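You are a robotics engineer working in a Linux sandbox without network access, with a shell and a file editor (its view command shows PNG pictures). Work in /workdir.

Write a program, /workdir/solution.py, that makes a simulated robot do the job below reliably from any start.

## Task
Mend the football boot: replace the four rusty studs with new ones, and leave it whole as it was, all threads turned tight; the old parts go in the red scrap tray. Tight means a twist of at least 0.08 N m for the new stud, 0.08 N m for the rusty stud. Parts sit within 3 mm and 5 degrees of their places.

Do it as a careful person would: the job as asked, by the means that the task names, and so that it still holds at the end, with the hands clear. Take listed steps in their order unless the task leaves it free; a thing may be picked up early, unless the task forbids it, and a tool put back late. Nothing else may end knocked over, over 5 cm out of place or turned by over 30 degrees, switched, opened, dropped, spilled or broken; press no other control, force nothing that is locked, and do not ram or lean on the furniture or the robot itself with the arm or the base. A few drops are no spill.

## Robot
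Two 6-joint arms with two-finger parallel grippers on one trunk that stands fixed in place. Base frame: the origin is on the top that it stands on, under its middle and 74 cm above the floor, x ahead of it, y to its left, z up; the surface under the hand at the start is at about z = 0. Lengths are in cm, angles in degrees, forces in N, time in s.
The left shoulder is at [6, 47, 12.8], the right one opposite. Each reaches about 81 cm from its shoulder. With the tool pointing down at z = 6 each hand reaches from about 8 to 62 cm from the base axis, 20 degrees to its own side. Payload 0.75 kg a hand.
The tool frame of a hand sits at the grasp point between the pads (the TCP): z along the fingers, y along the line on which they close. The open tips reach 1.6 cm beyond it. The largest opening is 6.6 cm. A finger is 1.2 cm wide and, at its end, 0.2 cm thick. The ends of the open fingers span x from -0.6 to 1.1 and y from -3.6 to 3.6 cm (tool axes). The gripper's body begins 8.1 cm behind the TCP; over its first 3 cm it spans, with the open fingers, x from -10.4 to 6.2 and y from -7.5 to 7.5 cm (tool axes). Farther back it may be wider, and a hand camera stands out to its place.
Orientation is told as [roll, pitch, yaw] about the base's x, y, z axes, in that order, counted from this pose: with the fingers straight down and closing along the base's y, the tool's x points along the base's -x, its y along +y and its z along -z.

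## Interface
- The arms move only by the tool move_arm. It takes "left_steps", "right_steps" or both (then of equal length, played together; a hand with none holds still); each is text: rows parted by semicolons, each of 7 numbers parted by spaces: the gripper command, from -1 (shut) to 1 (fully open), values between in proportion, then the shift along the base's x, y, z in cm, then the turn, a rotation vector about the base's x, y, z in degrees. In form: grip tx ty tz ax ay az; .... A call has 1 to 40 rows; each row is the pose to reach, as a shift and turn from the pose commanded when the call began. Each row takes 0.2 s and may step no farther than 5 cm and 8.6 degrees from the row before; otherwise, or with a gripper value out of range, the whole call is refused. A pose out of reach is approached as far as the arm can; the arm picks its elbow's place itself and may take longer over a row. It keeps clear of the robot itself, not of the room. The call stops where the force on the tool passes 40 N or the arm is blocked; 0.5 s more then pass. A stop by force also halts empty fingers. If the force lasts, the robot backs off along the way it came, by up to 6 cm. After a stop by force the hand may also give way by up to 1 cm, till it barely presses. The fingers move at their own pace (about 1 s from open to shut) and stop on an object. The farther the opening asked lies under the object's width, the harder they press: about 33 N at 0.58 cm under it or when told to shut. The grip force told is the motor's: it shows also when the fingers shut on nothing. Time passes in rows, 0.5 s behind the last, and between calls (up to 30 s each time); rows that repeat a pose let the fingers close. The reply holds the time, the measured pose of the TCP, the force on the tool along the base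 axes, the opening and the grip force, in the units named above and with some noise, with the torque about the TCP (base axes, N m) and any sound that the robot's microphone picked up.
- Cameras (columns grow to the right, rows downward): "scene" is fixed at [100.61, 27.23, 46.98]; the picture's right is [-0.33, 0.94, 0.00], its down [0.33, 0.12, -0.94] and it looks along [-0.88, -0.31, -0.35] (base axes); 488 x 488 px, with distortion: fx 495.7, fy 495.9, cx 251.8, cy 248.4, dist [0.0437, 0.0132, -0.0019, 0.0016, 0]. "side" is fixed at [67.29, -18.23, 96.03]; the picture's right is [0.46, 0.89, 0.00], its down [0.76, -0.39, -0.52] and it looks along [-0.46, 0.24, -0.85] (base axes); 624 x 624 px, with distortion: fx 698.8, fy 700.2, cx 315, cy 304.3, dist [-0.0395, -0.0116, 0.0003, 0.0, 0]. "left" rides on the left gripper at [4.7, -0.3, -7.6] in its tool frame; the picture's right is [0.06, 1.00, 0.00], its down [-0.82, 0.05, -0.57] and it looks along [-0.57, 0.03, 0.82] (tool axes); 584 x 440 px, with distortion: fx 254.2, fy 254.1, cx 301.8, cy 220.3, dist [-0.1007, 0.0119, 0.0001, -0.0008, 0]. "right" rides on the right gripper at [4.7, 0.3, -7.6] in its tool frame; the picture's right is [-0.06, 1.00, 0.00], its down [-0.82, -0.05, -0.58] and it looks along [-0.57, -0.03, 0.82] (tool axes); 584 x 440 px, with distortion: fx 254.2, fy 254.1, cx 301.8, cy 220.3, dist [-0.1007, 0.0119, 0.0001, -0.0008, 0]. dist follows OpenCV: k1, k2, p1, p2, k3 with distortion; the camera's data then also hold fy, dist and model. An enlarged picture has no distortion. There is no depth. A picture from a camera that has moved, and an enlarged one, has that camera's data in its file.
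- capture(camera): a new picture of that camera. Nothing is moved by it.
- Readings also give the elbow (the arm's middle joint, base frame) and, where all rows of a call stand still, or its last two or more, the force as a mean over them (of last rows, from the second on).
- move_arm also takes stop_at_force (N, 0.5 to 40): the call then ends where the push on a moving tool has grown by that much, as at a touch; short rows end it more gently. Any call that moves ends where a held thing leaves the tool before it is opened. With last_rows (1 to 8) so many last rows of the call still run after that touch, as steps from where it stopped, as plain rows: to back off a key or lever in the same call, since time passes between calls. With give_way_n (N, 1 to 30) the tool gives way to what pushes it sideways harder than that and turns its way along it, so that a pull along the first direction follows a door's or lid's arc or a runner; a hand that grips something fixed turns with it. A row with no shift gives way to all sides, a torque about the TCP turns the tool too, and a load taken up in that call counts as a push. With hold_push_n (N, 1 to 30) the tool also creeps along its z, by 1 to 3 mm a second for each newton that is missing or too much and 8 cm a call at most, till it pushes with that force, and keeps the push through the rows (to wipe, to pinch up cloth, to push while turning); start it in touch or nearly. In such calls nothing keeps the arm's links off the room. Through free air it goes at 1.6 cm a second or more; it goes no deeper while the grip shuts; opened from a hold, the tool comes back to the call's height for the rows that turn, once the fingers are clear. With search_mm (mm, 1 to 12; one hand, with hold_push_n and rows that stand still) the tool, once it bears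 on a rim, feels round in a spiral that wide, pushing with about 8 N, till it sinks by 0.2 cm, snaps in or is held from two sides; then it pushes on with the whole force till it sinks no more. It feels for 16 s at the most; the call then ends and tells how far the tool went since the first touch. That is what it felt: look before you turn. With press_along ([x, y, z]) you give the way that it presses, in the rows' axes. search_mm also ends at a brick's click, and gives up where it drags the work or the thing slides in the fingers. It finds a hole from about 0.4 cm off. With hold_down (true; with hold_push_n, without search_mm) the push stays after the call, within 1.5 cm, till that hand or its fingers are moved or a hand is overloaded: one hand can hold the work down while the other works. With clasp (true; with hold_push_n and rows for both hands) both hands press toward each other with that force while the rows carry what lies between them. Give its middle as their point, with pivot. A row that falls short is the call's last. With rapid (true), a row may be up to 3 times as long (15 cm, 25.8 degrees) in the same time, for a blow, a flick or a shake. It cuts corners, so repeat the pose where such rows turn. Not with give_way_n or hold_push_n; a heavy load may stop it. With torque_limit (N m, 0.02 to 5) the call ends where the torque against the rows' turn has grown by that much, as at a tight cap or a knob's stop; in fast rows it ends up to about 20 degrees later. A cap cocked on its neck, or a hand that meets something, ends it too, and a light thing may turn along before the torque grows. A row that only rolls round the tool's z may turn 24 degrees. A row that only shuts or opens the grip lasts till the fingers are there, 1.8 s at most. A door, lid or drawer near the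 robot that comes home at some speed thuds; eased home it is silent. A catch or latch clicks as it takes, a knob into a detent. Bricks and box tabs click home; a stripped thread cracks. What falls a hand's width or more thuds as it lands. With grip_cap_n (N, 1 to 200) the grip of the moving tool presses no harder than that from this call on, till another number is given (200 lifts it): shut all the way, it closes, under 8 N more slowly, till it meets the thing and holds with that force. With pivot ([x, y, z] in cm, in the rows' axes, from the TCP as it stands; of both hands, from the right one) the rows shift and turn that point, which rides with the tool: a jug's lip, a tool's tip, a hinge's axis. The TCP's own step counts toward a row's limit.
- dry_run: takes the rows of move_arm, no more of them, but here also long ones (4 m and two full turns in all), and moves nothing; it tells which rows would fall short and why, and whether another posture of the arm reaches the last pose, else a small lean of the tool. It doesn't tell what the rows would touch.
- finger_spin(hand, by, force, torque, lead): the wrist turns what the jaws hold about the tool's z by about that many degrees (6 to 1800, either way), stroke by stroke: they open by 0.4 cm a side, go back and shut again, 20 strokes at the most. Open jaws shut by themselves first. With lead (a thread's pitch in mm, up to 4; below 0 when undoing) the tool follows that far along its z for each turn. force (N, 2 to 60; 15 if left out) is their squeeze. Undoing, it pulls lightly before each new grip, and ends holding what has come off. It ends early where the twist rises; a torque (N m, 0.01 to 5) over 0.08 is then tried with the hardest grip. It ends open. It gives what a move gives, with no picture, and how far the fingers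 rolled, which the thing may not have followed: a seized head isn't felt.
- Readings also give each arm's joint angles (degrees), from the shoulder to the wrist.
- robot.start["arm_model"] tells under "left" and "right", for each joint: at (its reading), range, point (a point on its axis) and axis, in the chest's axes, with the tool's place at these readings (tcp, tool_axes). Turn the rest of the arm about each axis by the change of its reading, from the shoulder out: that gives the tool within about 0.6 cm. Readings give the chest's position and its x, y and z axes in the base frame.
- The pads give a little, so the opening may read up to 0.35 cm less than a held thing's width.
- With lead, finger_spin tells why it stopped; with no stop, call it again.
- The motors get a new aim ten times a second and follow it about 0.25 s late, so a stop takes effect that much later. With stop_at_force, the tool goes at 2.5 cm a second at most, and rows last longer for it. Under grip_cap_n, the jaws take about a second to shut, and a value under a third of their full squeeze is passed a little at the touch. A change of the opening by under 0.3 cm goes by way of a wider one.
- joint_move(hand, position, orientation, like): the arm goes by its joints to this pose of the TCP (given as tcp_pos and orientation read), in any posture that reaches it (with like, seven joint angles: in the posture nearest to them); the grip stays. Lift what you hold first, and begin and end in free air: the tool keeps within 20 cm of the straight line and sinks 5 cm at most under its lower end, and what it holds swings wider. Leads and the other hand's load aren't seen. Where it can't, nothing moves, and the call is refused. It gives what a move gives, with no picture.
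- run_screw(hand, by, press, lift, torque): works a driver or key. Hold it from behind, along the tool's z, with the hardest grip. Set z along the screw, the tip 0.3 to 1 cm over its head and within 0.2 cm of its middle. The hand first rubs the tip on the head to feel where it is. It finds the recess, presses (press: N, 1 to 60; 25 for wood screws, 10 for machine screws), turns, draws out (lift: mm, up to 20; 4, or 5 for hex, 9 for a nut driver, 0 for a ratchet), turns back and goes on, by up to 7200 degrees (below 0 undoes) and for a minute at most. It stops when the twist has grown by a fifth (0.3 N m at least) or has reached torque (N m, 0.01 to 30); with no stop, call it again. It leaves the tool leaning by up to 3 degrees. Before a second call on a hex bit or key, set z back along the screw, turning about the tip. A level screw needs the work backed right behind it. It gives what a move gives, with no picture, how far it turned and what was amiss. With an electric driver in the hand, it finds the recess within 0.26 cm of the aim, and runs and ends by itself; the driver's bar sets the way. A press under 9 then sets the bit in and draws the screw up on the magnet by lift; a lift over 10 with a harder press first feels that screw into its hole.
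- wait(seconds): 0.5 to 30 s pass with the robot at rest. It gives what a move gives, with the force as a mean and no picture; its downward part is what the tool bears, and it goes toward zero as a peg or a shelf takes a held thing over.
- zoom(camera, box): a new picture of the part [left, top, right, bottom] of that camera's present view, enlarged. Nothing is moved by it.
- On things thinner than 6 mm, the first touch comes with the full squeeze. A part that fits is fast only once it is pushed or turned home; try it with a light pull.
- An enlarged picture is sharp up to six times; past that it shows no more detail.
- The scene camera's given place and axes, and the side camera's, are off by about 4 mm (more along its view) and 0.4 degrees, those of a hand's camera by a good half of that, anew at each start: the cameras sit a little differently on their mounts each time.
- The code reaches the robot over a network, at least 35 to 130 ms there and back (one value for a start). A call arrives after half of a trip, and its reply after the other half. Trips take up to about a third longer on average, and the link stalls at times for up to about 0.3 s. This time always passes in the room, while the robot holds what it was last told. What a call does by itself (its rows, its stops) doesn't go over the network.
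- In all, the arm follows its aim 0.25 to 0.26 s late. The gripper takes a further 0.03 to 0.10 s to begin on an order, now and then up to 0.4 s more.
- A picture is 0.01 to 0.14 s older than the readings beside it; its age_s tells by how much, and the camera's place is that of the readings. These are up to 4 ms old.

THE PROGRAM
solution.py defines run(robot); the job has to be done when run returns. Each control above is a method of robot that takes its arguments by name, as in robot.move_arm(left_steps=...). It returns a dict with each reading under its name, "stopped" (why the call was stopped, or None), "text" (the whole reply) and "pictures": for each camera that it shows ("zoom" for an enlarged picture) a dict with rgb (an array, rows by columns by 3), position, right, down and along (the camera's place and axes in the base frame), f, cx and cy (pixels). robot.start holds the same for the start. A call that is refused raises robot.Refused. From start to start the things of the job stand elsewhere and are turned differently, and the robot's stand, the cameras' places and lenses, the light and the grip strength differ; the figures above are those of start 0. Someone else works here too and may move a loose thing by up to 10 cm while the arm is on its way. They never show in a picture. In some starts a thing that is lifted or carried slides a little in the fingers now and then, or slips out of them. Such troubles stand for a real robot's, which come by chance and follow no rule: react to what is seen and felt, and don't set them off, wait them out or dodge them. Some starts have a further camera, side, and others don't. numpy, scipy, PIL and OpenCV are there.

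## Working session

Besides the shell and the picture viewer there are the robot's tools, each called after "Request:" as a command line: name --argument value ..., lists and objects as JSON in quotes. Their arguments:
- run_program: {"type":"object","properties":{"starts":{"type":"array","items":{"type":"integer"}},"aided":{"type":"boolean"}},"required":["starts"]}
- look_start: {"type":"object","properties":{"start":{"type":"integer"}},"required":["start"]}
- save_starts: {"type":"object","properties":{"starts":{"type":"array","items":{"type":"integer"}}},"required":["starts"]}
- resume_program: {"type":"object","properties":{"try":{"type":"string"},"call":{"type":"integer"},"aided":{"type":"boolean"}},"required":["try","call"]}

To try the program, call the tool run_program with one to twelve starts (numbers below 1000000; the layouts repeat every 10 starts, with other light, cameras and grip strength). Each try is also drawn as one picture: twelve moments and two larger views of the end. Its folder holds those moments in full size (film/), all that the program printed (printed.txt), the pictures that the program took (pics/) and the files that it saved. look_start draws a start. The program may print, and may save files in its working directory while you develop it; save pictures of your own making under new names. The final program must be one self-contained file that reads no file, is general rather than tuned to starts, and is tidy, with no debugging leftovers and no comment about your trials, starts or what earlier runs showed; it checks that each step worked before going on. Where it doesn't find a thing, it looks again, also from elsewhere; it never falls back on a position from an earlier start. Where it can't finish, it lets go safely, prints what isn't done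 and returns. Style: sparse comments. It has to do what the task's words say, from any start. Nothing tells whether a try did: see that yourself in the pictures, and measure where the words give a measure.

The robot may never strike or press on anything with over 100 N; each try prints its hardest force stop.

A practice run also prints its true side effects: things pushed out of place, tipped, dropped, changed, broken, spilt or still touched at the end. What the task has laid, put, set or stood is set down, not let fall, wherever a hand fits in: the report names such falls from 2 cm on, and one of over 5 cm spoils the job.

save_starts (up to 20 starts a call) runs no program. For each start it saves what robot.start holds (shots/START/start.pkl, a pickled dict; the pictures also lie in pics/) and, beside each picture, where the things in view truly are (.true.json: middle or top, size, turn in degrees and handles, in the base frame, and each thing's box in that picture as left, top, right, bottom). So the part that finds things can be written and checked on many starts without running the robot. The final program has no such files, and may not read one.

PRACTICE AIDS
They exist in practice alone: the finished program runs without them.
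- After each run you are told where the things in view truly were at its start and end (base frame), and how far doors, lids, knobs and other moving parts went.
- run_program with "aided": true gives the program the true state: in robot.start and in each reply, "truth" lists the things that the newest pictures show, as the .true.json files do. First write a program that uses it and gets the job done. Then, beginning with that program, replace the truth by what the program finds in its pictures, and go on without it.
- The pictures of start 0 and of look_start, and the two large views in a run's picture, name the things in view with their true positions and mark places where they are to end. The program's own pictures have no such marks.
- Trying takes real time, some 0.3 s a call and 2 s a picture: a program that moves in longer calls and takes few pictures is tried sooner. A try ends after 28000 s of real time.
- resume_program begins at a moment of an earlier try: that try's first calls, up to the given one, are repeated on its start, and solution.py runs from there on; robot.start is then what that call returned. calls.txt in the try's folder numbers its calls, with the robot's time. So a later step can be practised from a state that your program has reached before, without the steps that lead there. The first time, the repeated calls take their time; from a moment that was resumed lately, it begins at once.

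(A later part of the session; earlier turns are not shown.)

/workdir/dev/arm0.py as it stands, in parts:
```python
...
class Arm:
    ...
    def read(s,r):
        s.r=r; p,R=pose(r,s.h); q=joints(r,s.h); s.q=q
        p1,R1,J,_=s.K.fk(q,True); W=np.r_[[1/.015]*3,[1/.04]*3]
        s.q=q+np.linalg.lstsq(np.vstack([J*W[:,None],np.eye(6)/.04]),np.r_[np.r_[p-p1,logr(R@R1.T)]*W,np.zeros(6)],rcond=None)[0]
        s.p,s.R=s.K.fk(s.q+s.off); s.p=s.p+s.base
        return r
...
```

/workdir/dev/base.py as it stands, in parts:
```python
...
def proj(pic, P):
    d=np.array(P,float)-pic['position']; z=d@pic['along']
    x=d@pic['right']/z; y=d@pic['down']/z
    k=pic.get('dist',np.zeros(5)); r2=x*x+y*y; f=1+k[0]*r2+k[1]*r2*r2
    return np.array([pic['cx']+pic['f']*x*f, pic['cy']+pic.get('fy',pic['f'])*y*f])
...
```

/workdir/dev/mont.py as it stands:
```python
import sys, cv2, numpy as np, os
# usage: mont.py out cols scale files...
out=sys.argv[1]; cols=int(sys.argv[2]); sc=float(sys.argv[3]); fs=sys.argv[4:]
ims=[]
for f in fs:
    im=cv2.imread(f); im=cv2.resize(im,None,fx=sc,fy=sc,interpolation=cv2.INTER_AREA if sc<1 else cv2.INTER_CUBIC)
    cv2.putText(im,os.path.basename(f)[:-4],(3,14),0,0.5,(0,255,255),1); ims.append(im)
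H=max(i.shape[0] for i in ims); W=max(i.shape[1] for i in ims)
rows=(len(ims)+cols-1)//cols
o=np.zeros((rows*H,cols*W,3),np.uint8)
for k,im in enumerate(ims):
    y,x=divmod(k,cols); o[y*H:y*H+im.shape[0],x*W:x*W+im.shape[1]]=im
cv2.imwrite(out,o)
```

```bash
cd /workdir; ls; ls dev runs; cat dev/base.py dev/kin.py dev/arm0.py dev/cam.py
```

```text
dev
pics
runs
shots
solution.py
start0
v
dev:
a2.py
a3.py
a4.py
a5.py
arm0.py
ba.pkl
ba.py
ba2.py
base.py
cam.py
e1.py
e10.py
e2.py
e3.py
e4.py
e5.py
e6.py
e7.py
e8.py
e9.py
kin.py
mont.py
st0.py

runs:
002_start4
003_start0
003_start2
004_start0
005_start0
006_start0
007_start0
008_start0
009_start0
010_start0
011_start0
012_start0
import numpy as np, cv2, pickle, json
from scipy.spatial.transform import Rotation as Rot
R0 = np.diag([-1., 1., -1.])
def pose(r, h):
    return np.array(r[h+'_tcp_pos'], float), Rot.from_euler('xyz', r[h+'_orientation'], degrees=True).as_matrix() @ R0
def rows(g, dp, dr, step=3.0, rstep=7.0, hold=0):
    dp=np.array(dp,float); dr=np.array(dr,float)
    n = int(max(1, np.ceil(np.linalg.norm(dp)/step), np.ceil(np.linalg.norm(dr)/rstep)))
    out = [np.r_[g, dp*(i+1)/n, dr*(i+1)/n] for i in range(n)]
    out += [out[-1]]*hold
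    return '; '.join(' '.join('%.3f' % v for v in r) for r in out)
class H:
    def __init__(s, robot):
        s.robot=robot; s.r=robot.start; s.g={'left':1,'right':1}; s.n=0; s.log=[]
    def rep(s, r, h, tag=''):
        s.r=r
        print(tag, 't', r['time_s'], r[h+'_tcp_pos'], r[h+'_orientation'], 'F', r[h+'_contact_force'], 'T', r[h+'_torque'], 'gap', r[h+'_finger_gap'], r[h+'_grip_force'], 'stop', r['stopped'], list(r.get('pictures',{})))
        return r
    def rel(s, h, dp=(0,0,0), dr=(0,0,0), g=None, step=3.0, hold=1, rstep=7.0, **kw):
        if g is not None: s.g[h]=g
        return s.rep(s.robot.move_arm(**{h+'_steps': rows(s.g[h], dp, dr, step=step, rstep=rstep, hold=hold)}, **kw), h, 'rel %s %s'%(np.round(dp,2),np.round(dr,1)))
    def go(s, h, p, R=None, n=2, **kw):
        for i in range(n):
            p0,Rc=pose(s.r,h)
            dr=np.zeros(3) if R is None else Rot.from_matrix(R@Rc.T).as_rotvec(degrees=True)
            s.rel(h, np.array(p)-p0, dr, **kw)
        return s.r
    def cap(s, cam, tag=''):
        r=s.robot.capture(camera=cam)
        s.log.append((tag,cam,r)); return r
    def zoom(s, cam, box, tag=''):
        r=s.robot.zoom(camera=cam, box=[int(b) for b in box])
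        s.log.append((tag,'zoom',r)); return r
    def save(s):
        pickle.dump(s.log, open('log.pkl','wb'))
def ori(roll=0,pitch=0,yaw=0):
    return Rot.from_euler('xyz',[roll,pitch,yaw],degrees=True).as_matrix()@R0
def proj(pic, P):
    d=np.array(P,float)-pic['position']; z=d@pic['along']
    x=d@pic['right']/z; y=d@pic['down']/z
    k=pic.get('dist',np.zeros(5)); r2=x*x+y*y; f=1+k[0]*r2+k[1]*r2*r2
    return np.array([pic['cx']+pic['f']*x*f, pic['cy']+pic.get('fy',pic['f'])*y*f])
def truth(r,name):
    t=r['truth']
    if isinstance(t,dict): t=t['things']
    return [x for x in t if x['name']==name]
def rotv(v):
    return Rot.from_rotvec(np.asarray(v, float), degrees=True).as_matrix()
def logr(R):
    return Rot.from_matrix(R).as_rotvec(degrees=True)
J6 = [0, 1, 3, 4, 5, 6]
class Kin:
    def __init__(s, start, h):
        m = start['arm_model'][h]
        C = np.array(start['chest axes'], float).T
        o = np.array(start['chest position'], float)
        s.q0 = np.array(m['at'], float)[J6]
        s.lim = np.array(m['range'], float)[J6]
        s.pt = np.array(m['point'], float)[J6] @ C.T + o
        ax = np.array(m['axis'], float)[J6] @ C.T
        s.ax = ax / np.linalg.norm(ax, axis=1)[:, None]
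        s.p0 = C @ np.array(m['tcp'], float) + o
        s.R0 = Rot.from_matrix(C @ np.array(m['tool_axes'], float).T).as_matrix()
    def fk(s, q, jac=False):
        R = np.eye(3); t = np.zeros(3); A = []; P = []
        for a, c, d in zip(s.ax, s.pt, np.radians(q - s.q0)):
            A.append(R @ a); P.append(R @ c + t)
            K = np.array([[0, -a[2], a[1]], [a[2], 0, -a[0]], [-a[1], a[0], 0]])
            Q = np.eye(3) + np.sin(d) * K + (1 - np.cos(d)) * K @ K
            t = t + R @ (c - Q @ c); R = R @ Q
        p = R @ s.p0 + t
        if not jac:
            return p, R @ s.R0
        A = np.array(A); P = np.array(P)
        return p, R @ s.R0, np.vstack([np.cross(A, p - P).T * np.pi / 180, A.T]), P
    def ik(s, p, R, q):
        q = np.array(q, float)
        for _ in range(60):
            p1, R1, J, _ = s.fk(q, True)
            e = np.r_[p - p1, logr(R @ R1.T)]
            if np.abs(e).max() < 1e-4: break
            d = np.linalg.solve(J.T @ J + 1e-4 * np.eye(6), J.T @ e)
            q += d * min(1, 15 / np.abs(d).max())
        return q, np.abs(e).max()
def joints(r, h):
    return np.array(r[h + '_joint angles'], float)[J6]
np.set_printoptions(precision=2,suppress=True,linewidth=200)
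BAND_MID=np.array([0,-1.15,-.25,0,0,0]); BAND=np.array([.15,1.0,.5,.25,.3,.3])
class Arm:
    def __init__(s, robot, h, off=np.zeros(6), base=np.zeros(3)):
        s.robot=robot; s.h=h; s.K=Kin(robot.start,h); s.off=np.array(off,float); s.base=np.array(base,float); s.g=1; s.log=[]
        s.read(robot.start); s.qc=s.q.copy()
    def read(s,r):
        s.r=r; p,R=pose(r,s.h); q=joints(r,s.h); s.q=q
        p1,R1,J,_=s.K.fk(q,True); W=np.r_[[1/.015]*3,[1/.04]*3]
        s.q=q+np.linalg.lstsq(np.vstack([J*W[:,None],np.eye(6)/.04]),np.r_[np.r_[p-p1,logr(R@R1.T)]*W,np.zeros(6)],rcond=None)[0]
        s.p,s.R=s.K.fk(s.q+s.off); s.p=s.p+s.base
        return r
    def show(s,tag=''):
        r=s.r;h=s.h
        print(tag,'t',r['time_s'],'p',s.p,'o',Rot.from_matrix(s.R@R0).as_euler('xyz',degrees=True).round(1),'F',r[h+'_contact_force'],'T',r[h+'_torque'],'gap',r[h+'_finger_gap'],r[h+'_grip_force'],r['stopped'] or '')
    def cmd(s,qc,hold=0,step=3.,**kw):
        p0,Ra=s.K.fk(s.qc); p1,Rb=s.K.fk(qc)
        s.read(s.robot.move_arm(**{s.h+'_steps':rows(s.g,p1-p0,logr(Rb@Ra.T),step=step,hold=hold)},**kw)); s.qc=qc
        if s.r['stopped']: s.resync()
    def resync(s): s.qc=s.q+BAND_MID
    def goal(s,p,R):
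        q,e=s.K.ik(np.array(p,float)-s.base,R,s.q+s.off); return q-s.off
    def go(s,p,R,**kw):
        q=s.goal(p,R); d=q-s.q
        s.cmd(q+BAND_MID+np.clip(d*2,-1,1)*BAND*.8,**kw)
    def settle(s,p,R,tol=.08,tolz=.12,tola=1.,n=10):
        p=np.array(p,float); hist=[]
        for i in range(n):
            e=np.r_[p-s.p,logr(R@s.R.T)]; hist.append(e[:3])
            if np.hypot(*e[:2])<tol and abs(e[2])<tolz and np.linalg.norm(e[3:])<tola: break
            J=s.K.fk(s.q+s.off,True)[2]; W=np.r_[1/tol,1/tol,1/tolz,[1.3/tola]*3]
            dq=np.linalg.lstsq(np.vstack([J*W[:,None],np.diag([.3,2.5,.6,.6,.3,.3])]),np.r_[e*W,np.zeros(6)],rcond=None)[0]
            lag=s.qc-s.q-BAND_MID; want=np.sign(dq)*BAND*.7
            act=np.abs(dq)>np.array([.04,.2,.08,.15,.1,.3])
            lag=np.where(act&(lag*np.sign(dq)<np.abs(want)),want,lag)
            s.cmd(s.q+BAND_MID+lag+dq*.8)
        print('settle',len(hist),*[np.round(x*10,1) for x in hist])
    def grip(s,gap,**kw):
        s.g=float(np.clip(gap/3.3-1,-1,1)); s.cmd(s.qc,**kw)
    def look(s,tag,P=None,half=50):
        if P is None: r=s.robot.capture(camera=s.h)
        else:
            u=proj(s.robot.start['pictures'][s.h]|s.campose(),P); r=s.robot.zoom(camera=s.h,box=[int(u[0]-half*1.33),int(u[1]-half),int(u[0]+half*1.33),int(u[1]+half)])
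        s.log.append((tag,r,s.r,s.p,s.R)); return r
    def campose(s):
        pic=s.robot.start['pictures'][s.h]; p,R=pose(s.robot.start,s.h); T=s.R@R.T
        return dict(position=s.p+T@(pic['position']-p),right=T@pic['right'],down=T@pic['down'],along=T@pic['along'])
    def spin(s,**kw):
        r=s.read(s.robot.finger_spin(hand=s.h,**kw)); s.resync(); s.show('spin %s'%kw); print('   ',[l for l in r['text'].split('\n') if not l.startswith(('left_','right_','chest','time_s'))])
        s.g=r[s.h+'_finger_gap']/3.3-1
def extra(r): return [l for l in r['text'].split('\n') if not l.startswith(('left_','right_','chest','time_s'))]
def near(r,P,d=4):
    t=r['truth']; t=t['things'] if isinstance(t,dict) else t
    return [(x['name'][:3],x['centre'],x['yaw'],x['tilt']) for x in t if x['name'].endswith(' stud') and np.linalg.norm(np.array(x['centre'])-P)<d]
def roll(s,to,dz=0,rate=23,hold=0,**kw):
    p0,Ra=s.K.fk(s.qc); d=to-s.qc[5]; sg=np.sign(s.K.fk(s.qc,True)[2][3:,5]@Ra[:,2])
    n=int(np.ceil(abs(d)/rate))
    rw=[np.r_[s.g,np.array([0,0,dz])*(i+1)/n,Ra[:,2]*sg*d*(i+1)/n] for i in range(n)]; rw+=[rw[-1]]*hold
    s.read(s.robot.move_arm(**{s.h+'_steps':'; '.join(' '.join('%.3f'%v for v in r) for r in rw)},**kw))
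    qc=s.qc.copy(); qc[5]=to; s.qc,_=s.K.ik(p0+[0,0,dz],s.K.fk(qc)[1],qc)
    if s.r['stopped']: s.qc[5]=s.q[5]
    s.show('roll %d q6 %.1f'%(to,s.q[5])); 
    x=[l for l in extra(s.r) if 'joints allow' not in l and 'stopped in' not in l]
    if x: print('   ',x)
Arm.roll=roll
def ext(s,P,cam='scene',half=22):
    u=proj(s.robot.start['pictures'][cam],P); r=s.robot.zoom(camera=cam,box=[int(u[0]-half),int(u[1]-half),int(u[0]+half),int(u[1]+half)]); s.log.append(('ext',r,s.r,s.p,s.R)); return r
Arm.ext=ext
def yawof(R): return Rot.from_matrix(R@R0).as_euler('xyz',degrees=True)[2]
class Cam:
    def __init__(s, pic):
        s.rgb = pic['rgb']
        s.p = np.array(pic['position'], float)
        s.R = Rot.from_matrix(np.array([pic['right'], pic['down'], pic['along']], float).T).as_matrix()
        s.f = np.array([pic['f'], pic.get('fy', pic['f'])], float)
        s.c = np.array([pic['cx'], pic['cy']], float)
        s.k = np.array(pic.get('dist', np.zeros(5)), float)
    def warp(s, xy):
        x, y = xy[..., 0], xy[..., 1]; k1, k2, p1, p2, k3 = s.k
        r2 = np.minimum(x * x + y * y, 4.0); g = 1 + r2 * (k1 + r2 * (k2 + r2 * k3))
        return np.stack([x * g + 2 * p1 * x * y + p2 * (r2 + 2 * x * x), y * g + p1 * (r2 + 2 * y * y) + 2 * p2 * x * y], -1)
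    def proj(s, P, p=None, R=None):
        d = (np.asarray(P, float) - (s.p if p is None else p)) @ (s.R if R is None else R)
        return s.warp(d[..., :2] / np.maximum(d[..., 2:], 1e-3)) * s.f + s.c
    def norm(s, uv):
        t = (np.asarray(uv, float) - s.c) / s.f; xy = t.copy()
        for _ in range(15): xy = xy + t - s.warp(xy)
        return np.concatenate([xy, np.ones_like(xy[..., :1])], -1)
    def onz(s, uv, z):
        d = s.norm(uv) @ s.R.T
        return s.p + d * ((z - s.p[2]) / d[..., 2:])
```

```bash
cd /workdir; cat dev/e10.py; cat dev/ba2.py | head -200; wc -l dev/*.py
```

```text
def run(robot):
    robot.move_arm(right_steps=rows(1,[0,-25,0],[0,0,0],step=4))
    a=Arm(robot,'left',[0.81,0.89,0.07,-1.79,0.32,-0.26],[0.42,0,0.57])
    P=np.array([30,20,33.]); az=np.degrees(np.arctan2(27.23-20,100.61-30))
    a.go(P,ori(0,0,az)); a.grip(3.2); a.settle(P,ori(0,0,az),n=4); a.show(); a.ext(P+[0,0,11],half=100)
    a.go(P,ori(0,0,az-90)); a.settle(P,ori(0,0,az-90),n=4); a.show(); a.ext(P+[0,0,11],half=100); a.ext(P+[0,0,3],half=40)
    a.go(P,ori(0,0,az+90)); a.settle(P,ori(0,0,az+90),n=4); a.show(); a.ext(P+[0,0,11],half=100)
    a.grip(6.6)
    S=np.array([34.35,9.8,15.3])
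    for lean in (0,30,55):
        R=ori(0,0,-90)@rotv([0,-lean,0]); 
        if R[2,0]>0: R=ori(0,0,-90)@rotv([0,lean,0])
        p=S-R[:,2]*4.5
        a.go(p+[0,0,4],R); a.settle(p,R,n=4); a.show(); a.look('stud',S,36)
    a.go(a.p+[0,0,8],a.R)
    a.go([40,25,20],ori(0,0,0))
    S=np.array([40.6,32.3,1.1])
    for lean in (0,40):
        R=ori(0,0,20)@rotv([0,-lean,0]); 
        if R[2,0]>0: R=ori(0,0,20)@rotv([0,lean,0])
        p=S-R[:,2]*4.5
        a.go(p+[0,0,4],R); a.settle(p+[0,0,.5],R,n=4); a.show(); a.look('stud',S,36)
    a.ext(S,half=22)
    pickle.dump(a.log,open('log.pkl','wb'))
src=open('dev/ba.py').read()
exec(src[:src.index('V=[]')])
tie=np.array([30.19,-0.26,33.8,-0.27,32.92,3.84,33.49,7.39,30.39,7.41,31.05,3.89]).reshape(6,2); ZS=14.43
import sys
def torques(K,q):
    p,R,J,P=K.fk(q,True); A=J[3:].T
    pts=[((P[1]+P[2])/2,.8,1),((P[2]+P[4])/2,.75,2),(P[4]+(p-P[4])*.15,.15,4),(P[4]+(p-P[4])*.5-R[:,0]*1.0,.8,5)]
    return np.array([sum(A[j]@np.cross(c-P[j],[0,0,-9.81*m])/100 for c,m,l in pts if l>=j) for j in range(6)])
for run in sys.argv[1:]:
    st,am,log=pickle.load(open(f'runs/{run}/log.pkl','rb')); st['arm_model']=am; K=Kin(st,'left'); V=[]
    for t,p,R,r in log:
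        if r.get('pictures'):
            if t[0]=='j' : continue
            c=Cam(r['pictures']['left']); pm,Rm=pose(lr,'left'); q,_=K.ik(pm,Rm,joints(lr,'left'))
            V.append(dict(c=c,q=q,tau=torques(K,q),pm=pm,Rm=Rm,mp=Rm.T@(c.p-pm),mR=Rm.T@c.R))
        else: lr=r
    print(np.mean([v['mp'] for v in V],0),np.std([v['mp'] for v in V],0)); print(np.mean([v['mR'] for v in V],0).round(4).tolist())
    def cp(v,X):
        p,R=K.fk(v['q']+X[:6]+X[6:12]*v['tau'])
        return p+R@(v['mp']+X[12:15])+X[18:21], R@rotv(X[15:18])@v['mR']
    def res(v,X):
        c=v['c']; p,R=cp(v,X); o=[np.zeros(0)]; t=tie+X[21:33].reshape(6,2); h=np.array([[31+a*(2.5+X[34]),27.8+b*(5+X[35]),1.7+X[36]] for a in(-1,1) for b in (-1,0,1)])
        if v['E']:
            T=(np.c_[t,np.full(6,ZS+X[33])]-p)@R; N=np.cross(T,np.roll(T,-1,0)); N/=np.linalg.norm(N[:,:2],axis=1)[:,None]
            o.append(((N[v['Ei']]*v['En']).sum(1)*254+X[37])/0.4)
        if v['P']:
            PP=np.vstack([h,rust])[v['Pi']]; o.append(((c.proj(PP,p,R)+X[38:40]-v['Pu'])/np.where(v['Pi']<6,.3,1.5)[:,None]).ravel())
        return np.concatenate(o)
    sig=np.r_[[3]*6,[1]*6,[.3]*3,[.4]*3,[.3]*3,[.2]*12,.3,.1,.1,.1,1,.01,.01]
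    X=np.zeros(40)
    if run[-1]=='2': X[3]=-1; X[4]=-4
    for it,W in enumerate([16,12,8,6,4,3,3]):
        for v in V:
            v['E'],v['P']=feats(v['c'],*cp(v,X),tie+X[21:33].reshape(6,2),holes,W)
            v['Ei']=np.array([e[0] for e in v['E']]); v['En']=np.array([e[1] for e in v['E']])
            v['Pi']=np.array([e[0] for e in v['P']]); v['Pu']=np.array([e[1] for e in v['P']])
        X=least_squares(lambda X:np.concatenate([res(v,X) for v in V]+[X/sig]),X,loss='soft_l1',x_scale=sig,max_nfev=8).x
    print('off',X[:6],'flex',X[6:12],'mount',X[12:18],'base',X[18:21],'\nstruct',X[21:])
    print((tie+X[21:33].reshape(6,2)).ravel())
    for v in V:
        e=res(v,X); p,R=K.fk(v['q']+X[:6]+X[6:12]*v['tau'])
        print(v['q'].round(0),'tau',v['tau'].round(1),len(v['E']),len(v['P']),'rms %.1f'%np.sqrt((e**2).mean()),'dtcp',p-v['pm'],logr(R@v['Rm'].T))
   20 dev/a2.py
   17 dev/a3.py
   15 dev/a4.py
    9 dev/a5.py
   69 dev/arm0.py
   88 dev/ba.py
   42 dev/ba2.py
   46 dev/base.py
   22 dev/cam.py
   30 dev/e1.py
   24 dev/e10.py
   36 dev/e2.py
   17 dev/e3.py
   16 dev/e4.py
   19 dev/e5.py
   15 dev/e6.py
   22 dev/e7.py
   13 dev/e8.py
   13 dev/e9.py
   40 dev/kin.py
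   13 dev/mont.py
    1 dev/st0.py
  587 total
```

```bash
cd /workdir; python3 - <<'E'
s=open('dev/arm0.py').read()
s=s.replace("u=proj(s.robot.start['pictures'][cam],P); r=s.robot.zoom","u=proj(s.robot.start['pictures'][cam],P); u=np.clip(u,half+1,s.robot.start['pictures'][cam]['rgb'].shape[0]-half-1); r=s.robot.zoom")
open('dev/arm0.py','w').write(s)
s=open('dev/e10.py').read()
s=s.replace("P=np.array([30,20,33.])","P=np.array([30,20,22.])")
open('dev/e10.py','w').write(s)
E
cat dev/base.py dev/kin.py dev/arm0.py dev/e10.py > solution.py; cat dev/ba.py
```

```text
for f in ['base','kin','cam']: exec(open(f'dev/{f}.py').read())
from scipy.optimize import least_squares
from scipy import ndimage as ndi
import scipy.sparse as sp
np.set_printoptions(precision=2,suppress=True,linewidth=200)
ZS=14.35
tie=np.array([[30.35,-0.5],[33.75,-0.5],[32.95,3.5],[33.5,7.5],[30.55,7.5],[31.05,3.5]])
holes=np.array([[x,y,1.7] for x in (28.5,33.5) for y in (22.8,27.8,32.8)])
rust=np.array([[29.75,9.8,15.2],[28.8,-2.6,15.2],[35.5,-2.6,15.2],[34.9,-8.2,15.2]])
def samp(im,uv): return ndi.map_coordinates(im,[uv[...,1],uv[...,0]],order=1,mode='nearest')
def feats(c,p,R,tie,holes,W):
    im=c.rgb.astype(float); H_,W_=im.shape[:2]
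    E=[];Pt=[]
    red=im[...,0]; blue=(im[...,2]-im[...,0])/(im.sum(2)+30)
    for i in range(6):
        A=np.r_[tie[i],ZS];B=np.r_[tie[(i+1)%6],ZS]
        for t in np.linspace(.15,.85,8):
            u=c.proj(A+t*(B-A),p,R); d=c.proj(A+(t+.01)*(B-A),p,R)-u; n=np.array([-d[1],d[0]])/np.hypot(*d)
            if np.dot(c.proj(np.r_[tie.mean(0),ZS]*0+(A+t*(B-A))+np.cross([0,0,1],B-A)*0.01,p,R)-u,n)>0: n=-n
            if not(8<u[0]<W_-8 and 8<u[1]<H_-8): continue
            s=np.arange(-W-4,W+4.1,.5); uv=u+s[:,None]*n; v=samp(red,uv); bl=samp(blue,uv)
            g=np.gradient(v); best=None
            for k in np.argsort(-g)[:6]:
                if 7<=k<len(s)-7 and bl[k-7]>.09 and abs(bl[k+7])<.06 and v[k+7]>90 and g[k]>3: best=k;break
            if best is None: continue
            w=np.maximum(g[best-5:best+6],0)**2
            E.append((i,c.norm(u+n*(w@s[best-5:best+6]/w.sum()))))
    g=im.sum(2); med=cv2.medianBlur(c.rgb,21).astype(float); d=med.sum(2)-g
    L,n=ndi.label((d>0.35*med.sum(2))&(med[...,0]-med[...,2]>0.12*med[...,0])&(med[...,0]>med[...,1]))
    cs=[]
    for i,sl in enumerate(ndi.find_objects(L)):
        yy,xx=np.nonzero(L[sl]==i+1); yy=yy+sl[0].start; xx=xx+sl[1].start
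        if 4<len(yy)<400 and len(yy)>.5*(np.ptp(yy)+1)*(np.ptp(xx)+1): w=d[yy,xx]; cs.append([w@xx/w.sum(),w@yy/w.sum()])
    cs=np.array(cs).reshape(-1,2)
    for i,P in enumerate(holes):
        u=c.proj(P,p,R)
        if len(cs) and (P-p)@R[:,2]>3:
            e=np.hypot(*(cs-u).T)
            if e.min()<W*1.3: Pt.append((i,cs[e.argmin()]))
    br=(im[...,0]>1.45*im[...,1])&(im[...,0]>25); L,n=ndi.label(ndi.binary_fill_holes(br))
    for i,P in enumerate(rust):
        u=c.proj(P,p,R)
        if not(25<u[0]<W_-25 and 25<u[1]<H_-25): continue
        l=L[int(u[1]),int(u[0])]
        if l:
            yy,xx=np.nonzero(L==l); a=np.pi*(0.9*254/((P-p)@R[:,2]))**2
            if .85*a<len(yy)<1.5*a: Pt.append((6+i,np.array([xx.mean(),yy.mean()])))
    return E,Pt
V=[]
for run in ['003_start0','003_start2']:
    st,am,log=pickle.load(open(f'runs/{run}/log.pkl','rb'))
    for t,p,R,r in log:
        if r.get('pictures'):
            c=Cam(r['pictures']['left']); V.append(dict(run=run,tag=t,c=c,r=lr,x=np.zeros(6)))
        else: lr=r
def cp(v,x): return v['c'].p+x[:3], rotv(x[3:])@v['c'].R
def res(v,x,tie,holes,zs):
    c=v['c']; p,R=cp(v,x); o=[]
    if v['E']:
        T=(np.c_[tie,np.full(6,zs)]-p)@R; N=np.cross(T,np.roll(T,-1,0)); N/=np.linalg.norm(N[:,:2],axis=1)[:,None]
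        o.append((N[v['Ei']]*v['En']).sum(1)*254/0.4)
    if v['P']:
        PP=np.vstack([holes,rust])[v['Pi']]; o.append(((c.proj(PP,p,R)-v['Pu'])/np.where(v['Pi']<6,.3,1.5)[:,None]).ravel())
    o.append(x/np.r_[[2]*3,[6]*3])
    return np.concatenate(o)
for it,W in enumerate([14,8,4,3]):
    for v in V:
        for rep in range(2):
            v['E'],v['P']=feats(v['c'],*cp(v,v['x']),tie,holes,W)
            v['Ei']=np.array([e[0] for e in v['E']]); v['En']=np.array([e[1] for e in v['E']])
            v['Pi']=np.array([e[0] for e in v['P']]); v['Pu']=np.array([e[1] for e in v['P']])
            v['x']=least_squares(lambda x:res(v,x,tie,holes,ZS),v['x'],loss='soft_l1').x
    if it>0:
        def f(X):
            t=X[:12].reshape(6,2); h=np.array([[31+a*X[13],27.8+b*X[14],1.7] for a in(-1,1) for b in (-1,0,1)])
            return np.concatenate([res(v,X[15+6*i:21+6*i],t,h,X[12]) for i,v in enumerate(V)])
        X=np.r_[tie.ravel(),ZS,holes[3,0]-31,holes[2,1]-27.8,np.concatenate([v['x'] for v in V])]
        ns=[len(res(v,v['x'],tie,holes,ZS)) for v in V]; S=sp.lil_matrix((sum(ns),len(X))); S[:,:15]=1; a=0
        for i,n in enumerate(ns): S[a:a+n,15+6*i:21+6*i]=1; a+=n
        X=least_squares(f,X,jac_sparsity=S,loss='soft_l1',x_scale='jac',max_nfev=40).x
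        tie=X[:12].reshape(6,2); ZS=X[12]; holes=np.array([[31+a*X[13],27.8+b*X[14],1.7] for a in(-1,1) for b in (-1,0,1)])
        for i,v in enumerate(V): v['x']=X[15+6*i:21+6*i]
        print(X[:15])
for v in V:
    e=res(v,v['x'],tie,holes,ZS); p,R=cp(v,v['x']); pm,Rm=pose(v['r'],'left')
    v['tcp']=p+R@v['c'].R.T@(pm-v['c'].p)-pm
    print(v['run'][-1],v['tag'],joints(v['r'],'left').round(0),len(v['E']),len(v['P']),'rms %.1f'%e.std(),'dcam',v['x'][:3],'rot',v['x'][3:],'dtcp',v['tcp'])
pickle.dump([{k:v[k] for k in('run','tag','x','tcp','E','P')}|{'r':{k:x for k,x in v['r'].items() if k!='pictures'},'cp':v['c'].p,'cR':v['c'].R} for v in V],open('dev/ba.pkl','wb'))
```

Request:
run_program --starts '[0]'

```text
start 0: the program crashed; ended at 27 s after 25 calls; force stops 0; side effects: none; picture: runs/013_start0/film.png
truly, at the start (base frame, cm): new stud middle [20.9, 24.9, 1.1], turned 39.0 degrees; new stud middle [34.3, 9.8, 15.1], turned -90.0 degrees; new stud middle [38.3, 25.2, 1.1], turned -61.0 degrees; new stud middle [37.7, 16.6, 1.1], turned -144.0 degrees; new stud middle [29.0, -8.2, 15.1], turned -90.0 degrees; new stud middle [40.6, 32.3, 1.1], turned 68.0 degrees; rusty stud middle [29.7, 9.8, 14.9], turned -90.0 degrees; rusty stud middle [28.8, -2.6, 14.9], turned -90.0 degrees; rusty stud middle [35.5, -2.6, 14.9], turned -90.0 degrees; rusty stud middle [34.9, -8.2, 14.9], turned -90.0 degrees; scrap top [29.2, -26.3, 0.4], turned -83.0 degrees; football boot middle [32.0, -0.7, 7.3], turned -90.0 degrees; stud board middle [31.0, 27.8, 0.9], turned -90.0 degrees; red scrap tray middle [29.2, -26.3, 1.2], turned -83.0 degrees
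truly, at the end (base frame, cm): new stud middle [20.9, 24.9, 1.1], turned 39.0 degrees; new stud middle [34.3, 9.8, 15.1], turned -90.0 degrees; new stud middle [38.3, 25.2, 1.1], turned -61.0 degrees; new stud middle [37.7, 16.6, 1.1], turned -144.0 degrees; new stud middle [29.0, -8.2, 15.1], turned -90.0 degrees; new stud middle [40.6, 32.3, 1.1], turned 68.0 degrees; rusty stud middle [29.7, 9.8, 14.9], turned -90.0 degrees; rusty stud middle [28.8, -2.6, 14.9], turned -90.0 degrees; rusty stud middle [35.5, -2.6, 14.9], turned -90.0 degrees; rusty stud middle [34.9, -8.2, 14.9], turned -90.0 degrees; scrap top [29.2, -26.3, 0.4], turned -83.0 degrees; football boot middle [32.0, -0.7, 7.3], turned -90.0 degrees; stud board middle [31.0, 27.8, 0.9], turned -90.0 degrees; red scrap tray middle [29.2, -26.3, 1.2], turned -83.0 degrees
settle 4 [ 1.  -1.  -9.7] [ 1.3 -1.9 -5.4] [-0.1 -2.  -2.7] [ 1.1 -1.2 -0.7]
 t 7.9 p [29.94 20.23 22.22] o [-1.1 -0.8  6.2] F [-5.2, 6.7, -5.7] T [-0.15, -0.23, 0.03] gap 3.18 0.0 
settle 4 [ 1.7 -2.7 -9.9] [-0.6 -0.3 -5.9] [-0.7  0.3 -2.3] [0.3 0.3 0.4]
 t 13.5 p [29.97 19.97 21.96] o [  0.1  -0.3 -84.3] F [1.4, -1.1, 3.6] T [0.15, 0.23, -0.02] gap 3.18 0.2 
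settle 3 [ 0.8 -2.7 -5.2] [-0.6  0.5 -5.4] [ 0.4  0.4 -0.7]
 t 21.1 p [29.96 19.96 22.07] o [-0.3  0.  96.1] F [5.6, -5.9, 4.2] T [0.22, 0.09, -0.04] gap 3.18 0.1 
settle 4 [ 38.3 -89.  -30.1] [ 38.3 -88.9 -30.1] [ 36.9 -88.1 -30.3] [ 35.9 -88.3 -29.3]
 t 27.1 p [30.88 18.61 22.73] o [  4.6  -0.1 128.4] F [-5.9, 5.7, -5.9] T [-0.12, -0.22, 0.03] gap 6.59 0.0 
Traceback (most recent call last):
  File "solution.py", line 169, in run
    a.go(p+[0,0,4],R); a.settle(p,R,n=4); a.show(); a.look('stud',S,36)
                                                    ~~~~~~^^^^^^^^^^^^^
  File "solution.py", line 129, in look
    u=proj(s.robot.start['pictures'][s.h]|s.campose(),P); r=s.robot.zoom(camera=s.h,box=[int(u[0]-half*1.33),int(u[1]-half),int(u[0]+half*1.33),int(u[1]+half)])
                                                            ~~~~~~~~~~~~^^^^^^^^^^^^^^^^^^^^^^^^^^^^^^^^^^^^^^^^^^^^^^^^^^^^^^^^^^^^^^^^^^^^^^^^^^^^^^^^^^^^^^^^
Refused: -86 is not a number from 0 to 440
```

```bash
cd /workdir; ls runs/013_start0/pics; python3 dev/mont.py v/m.png 2 1 $(ls runs/013_start0/pics/*zoom*.png)
```

```text
000_left.json
000_left.png
000_right.json
000_right.png
000_scene.json
000_scene.png
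000_side.json
000_side.png
009_zoom.json
009_zoom.png
015_zoom.json
015_zoom.png
016_zoom.json
016_zoom.png
021_zoom.json
021_zoom.png
```

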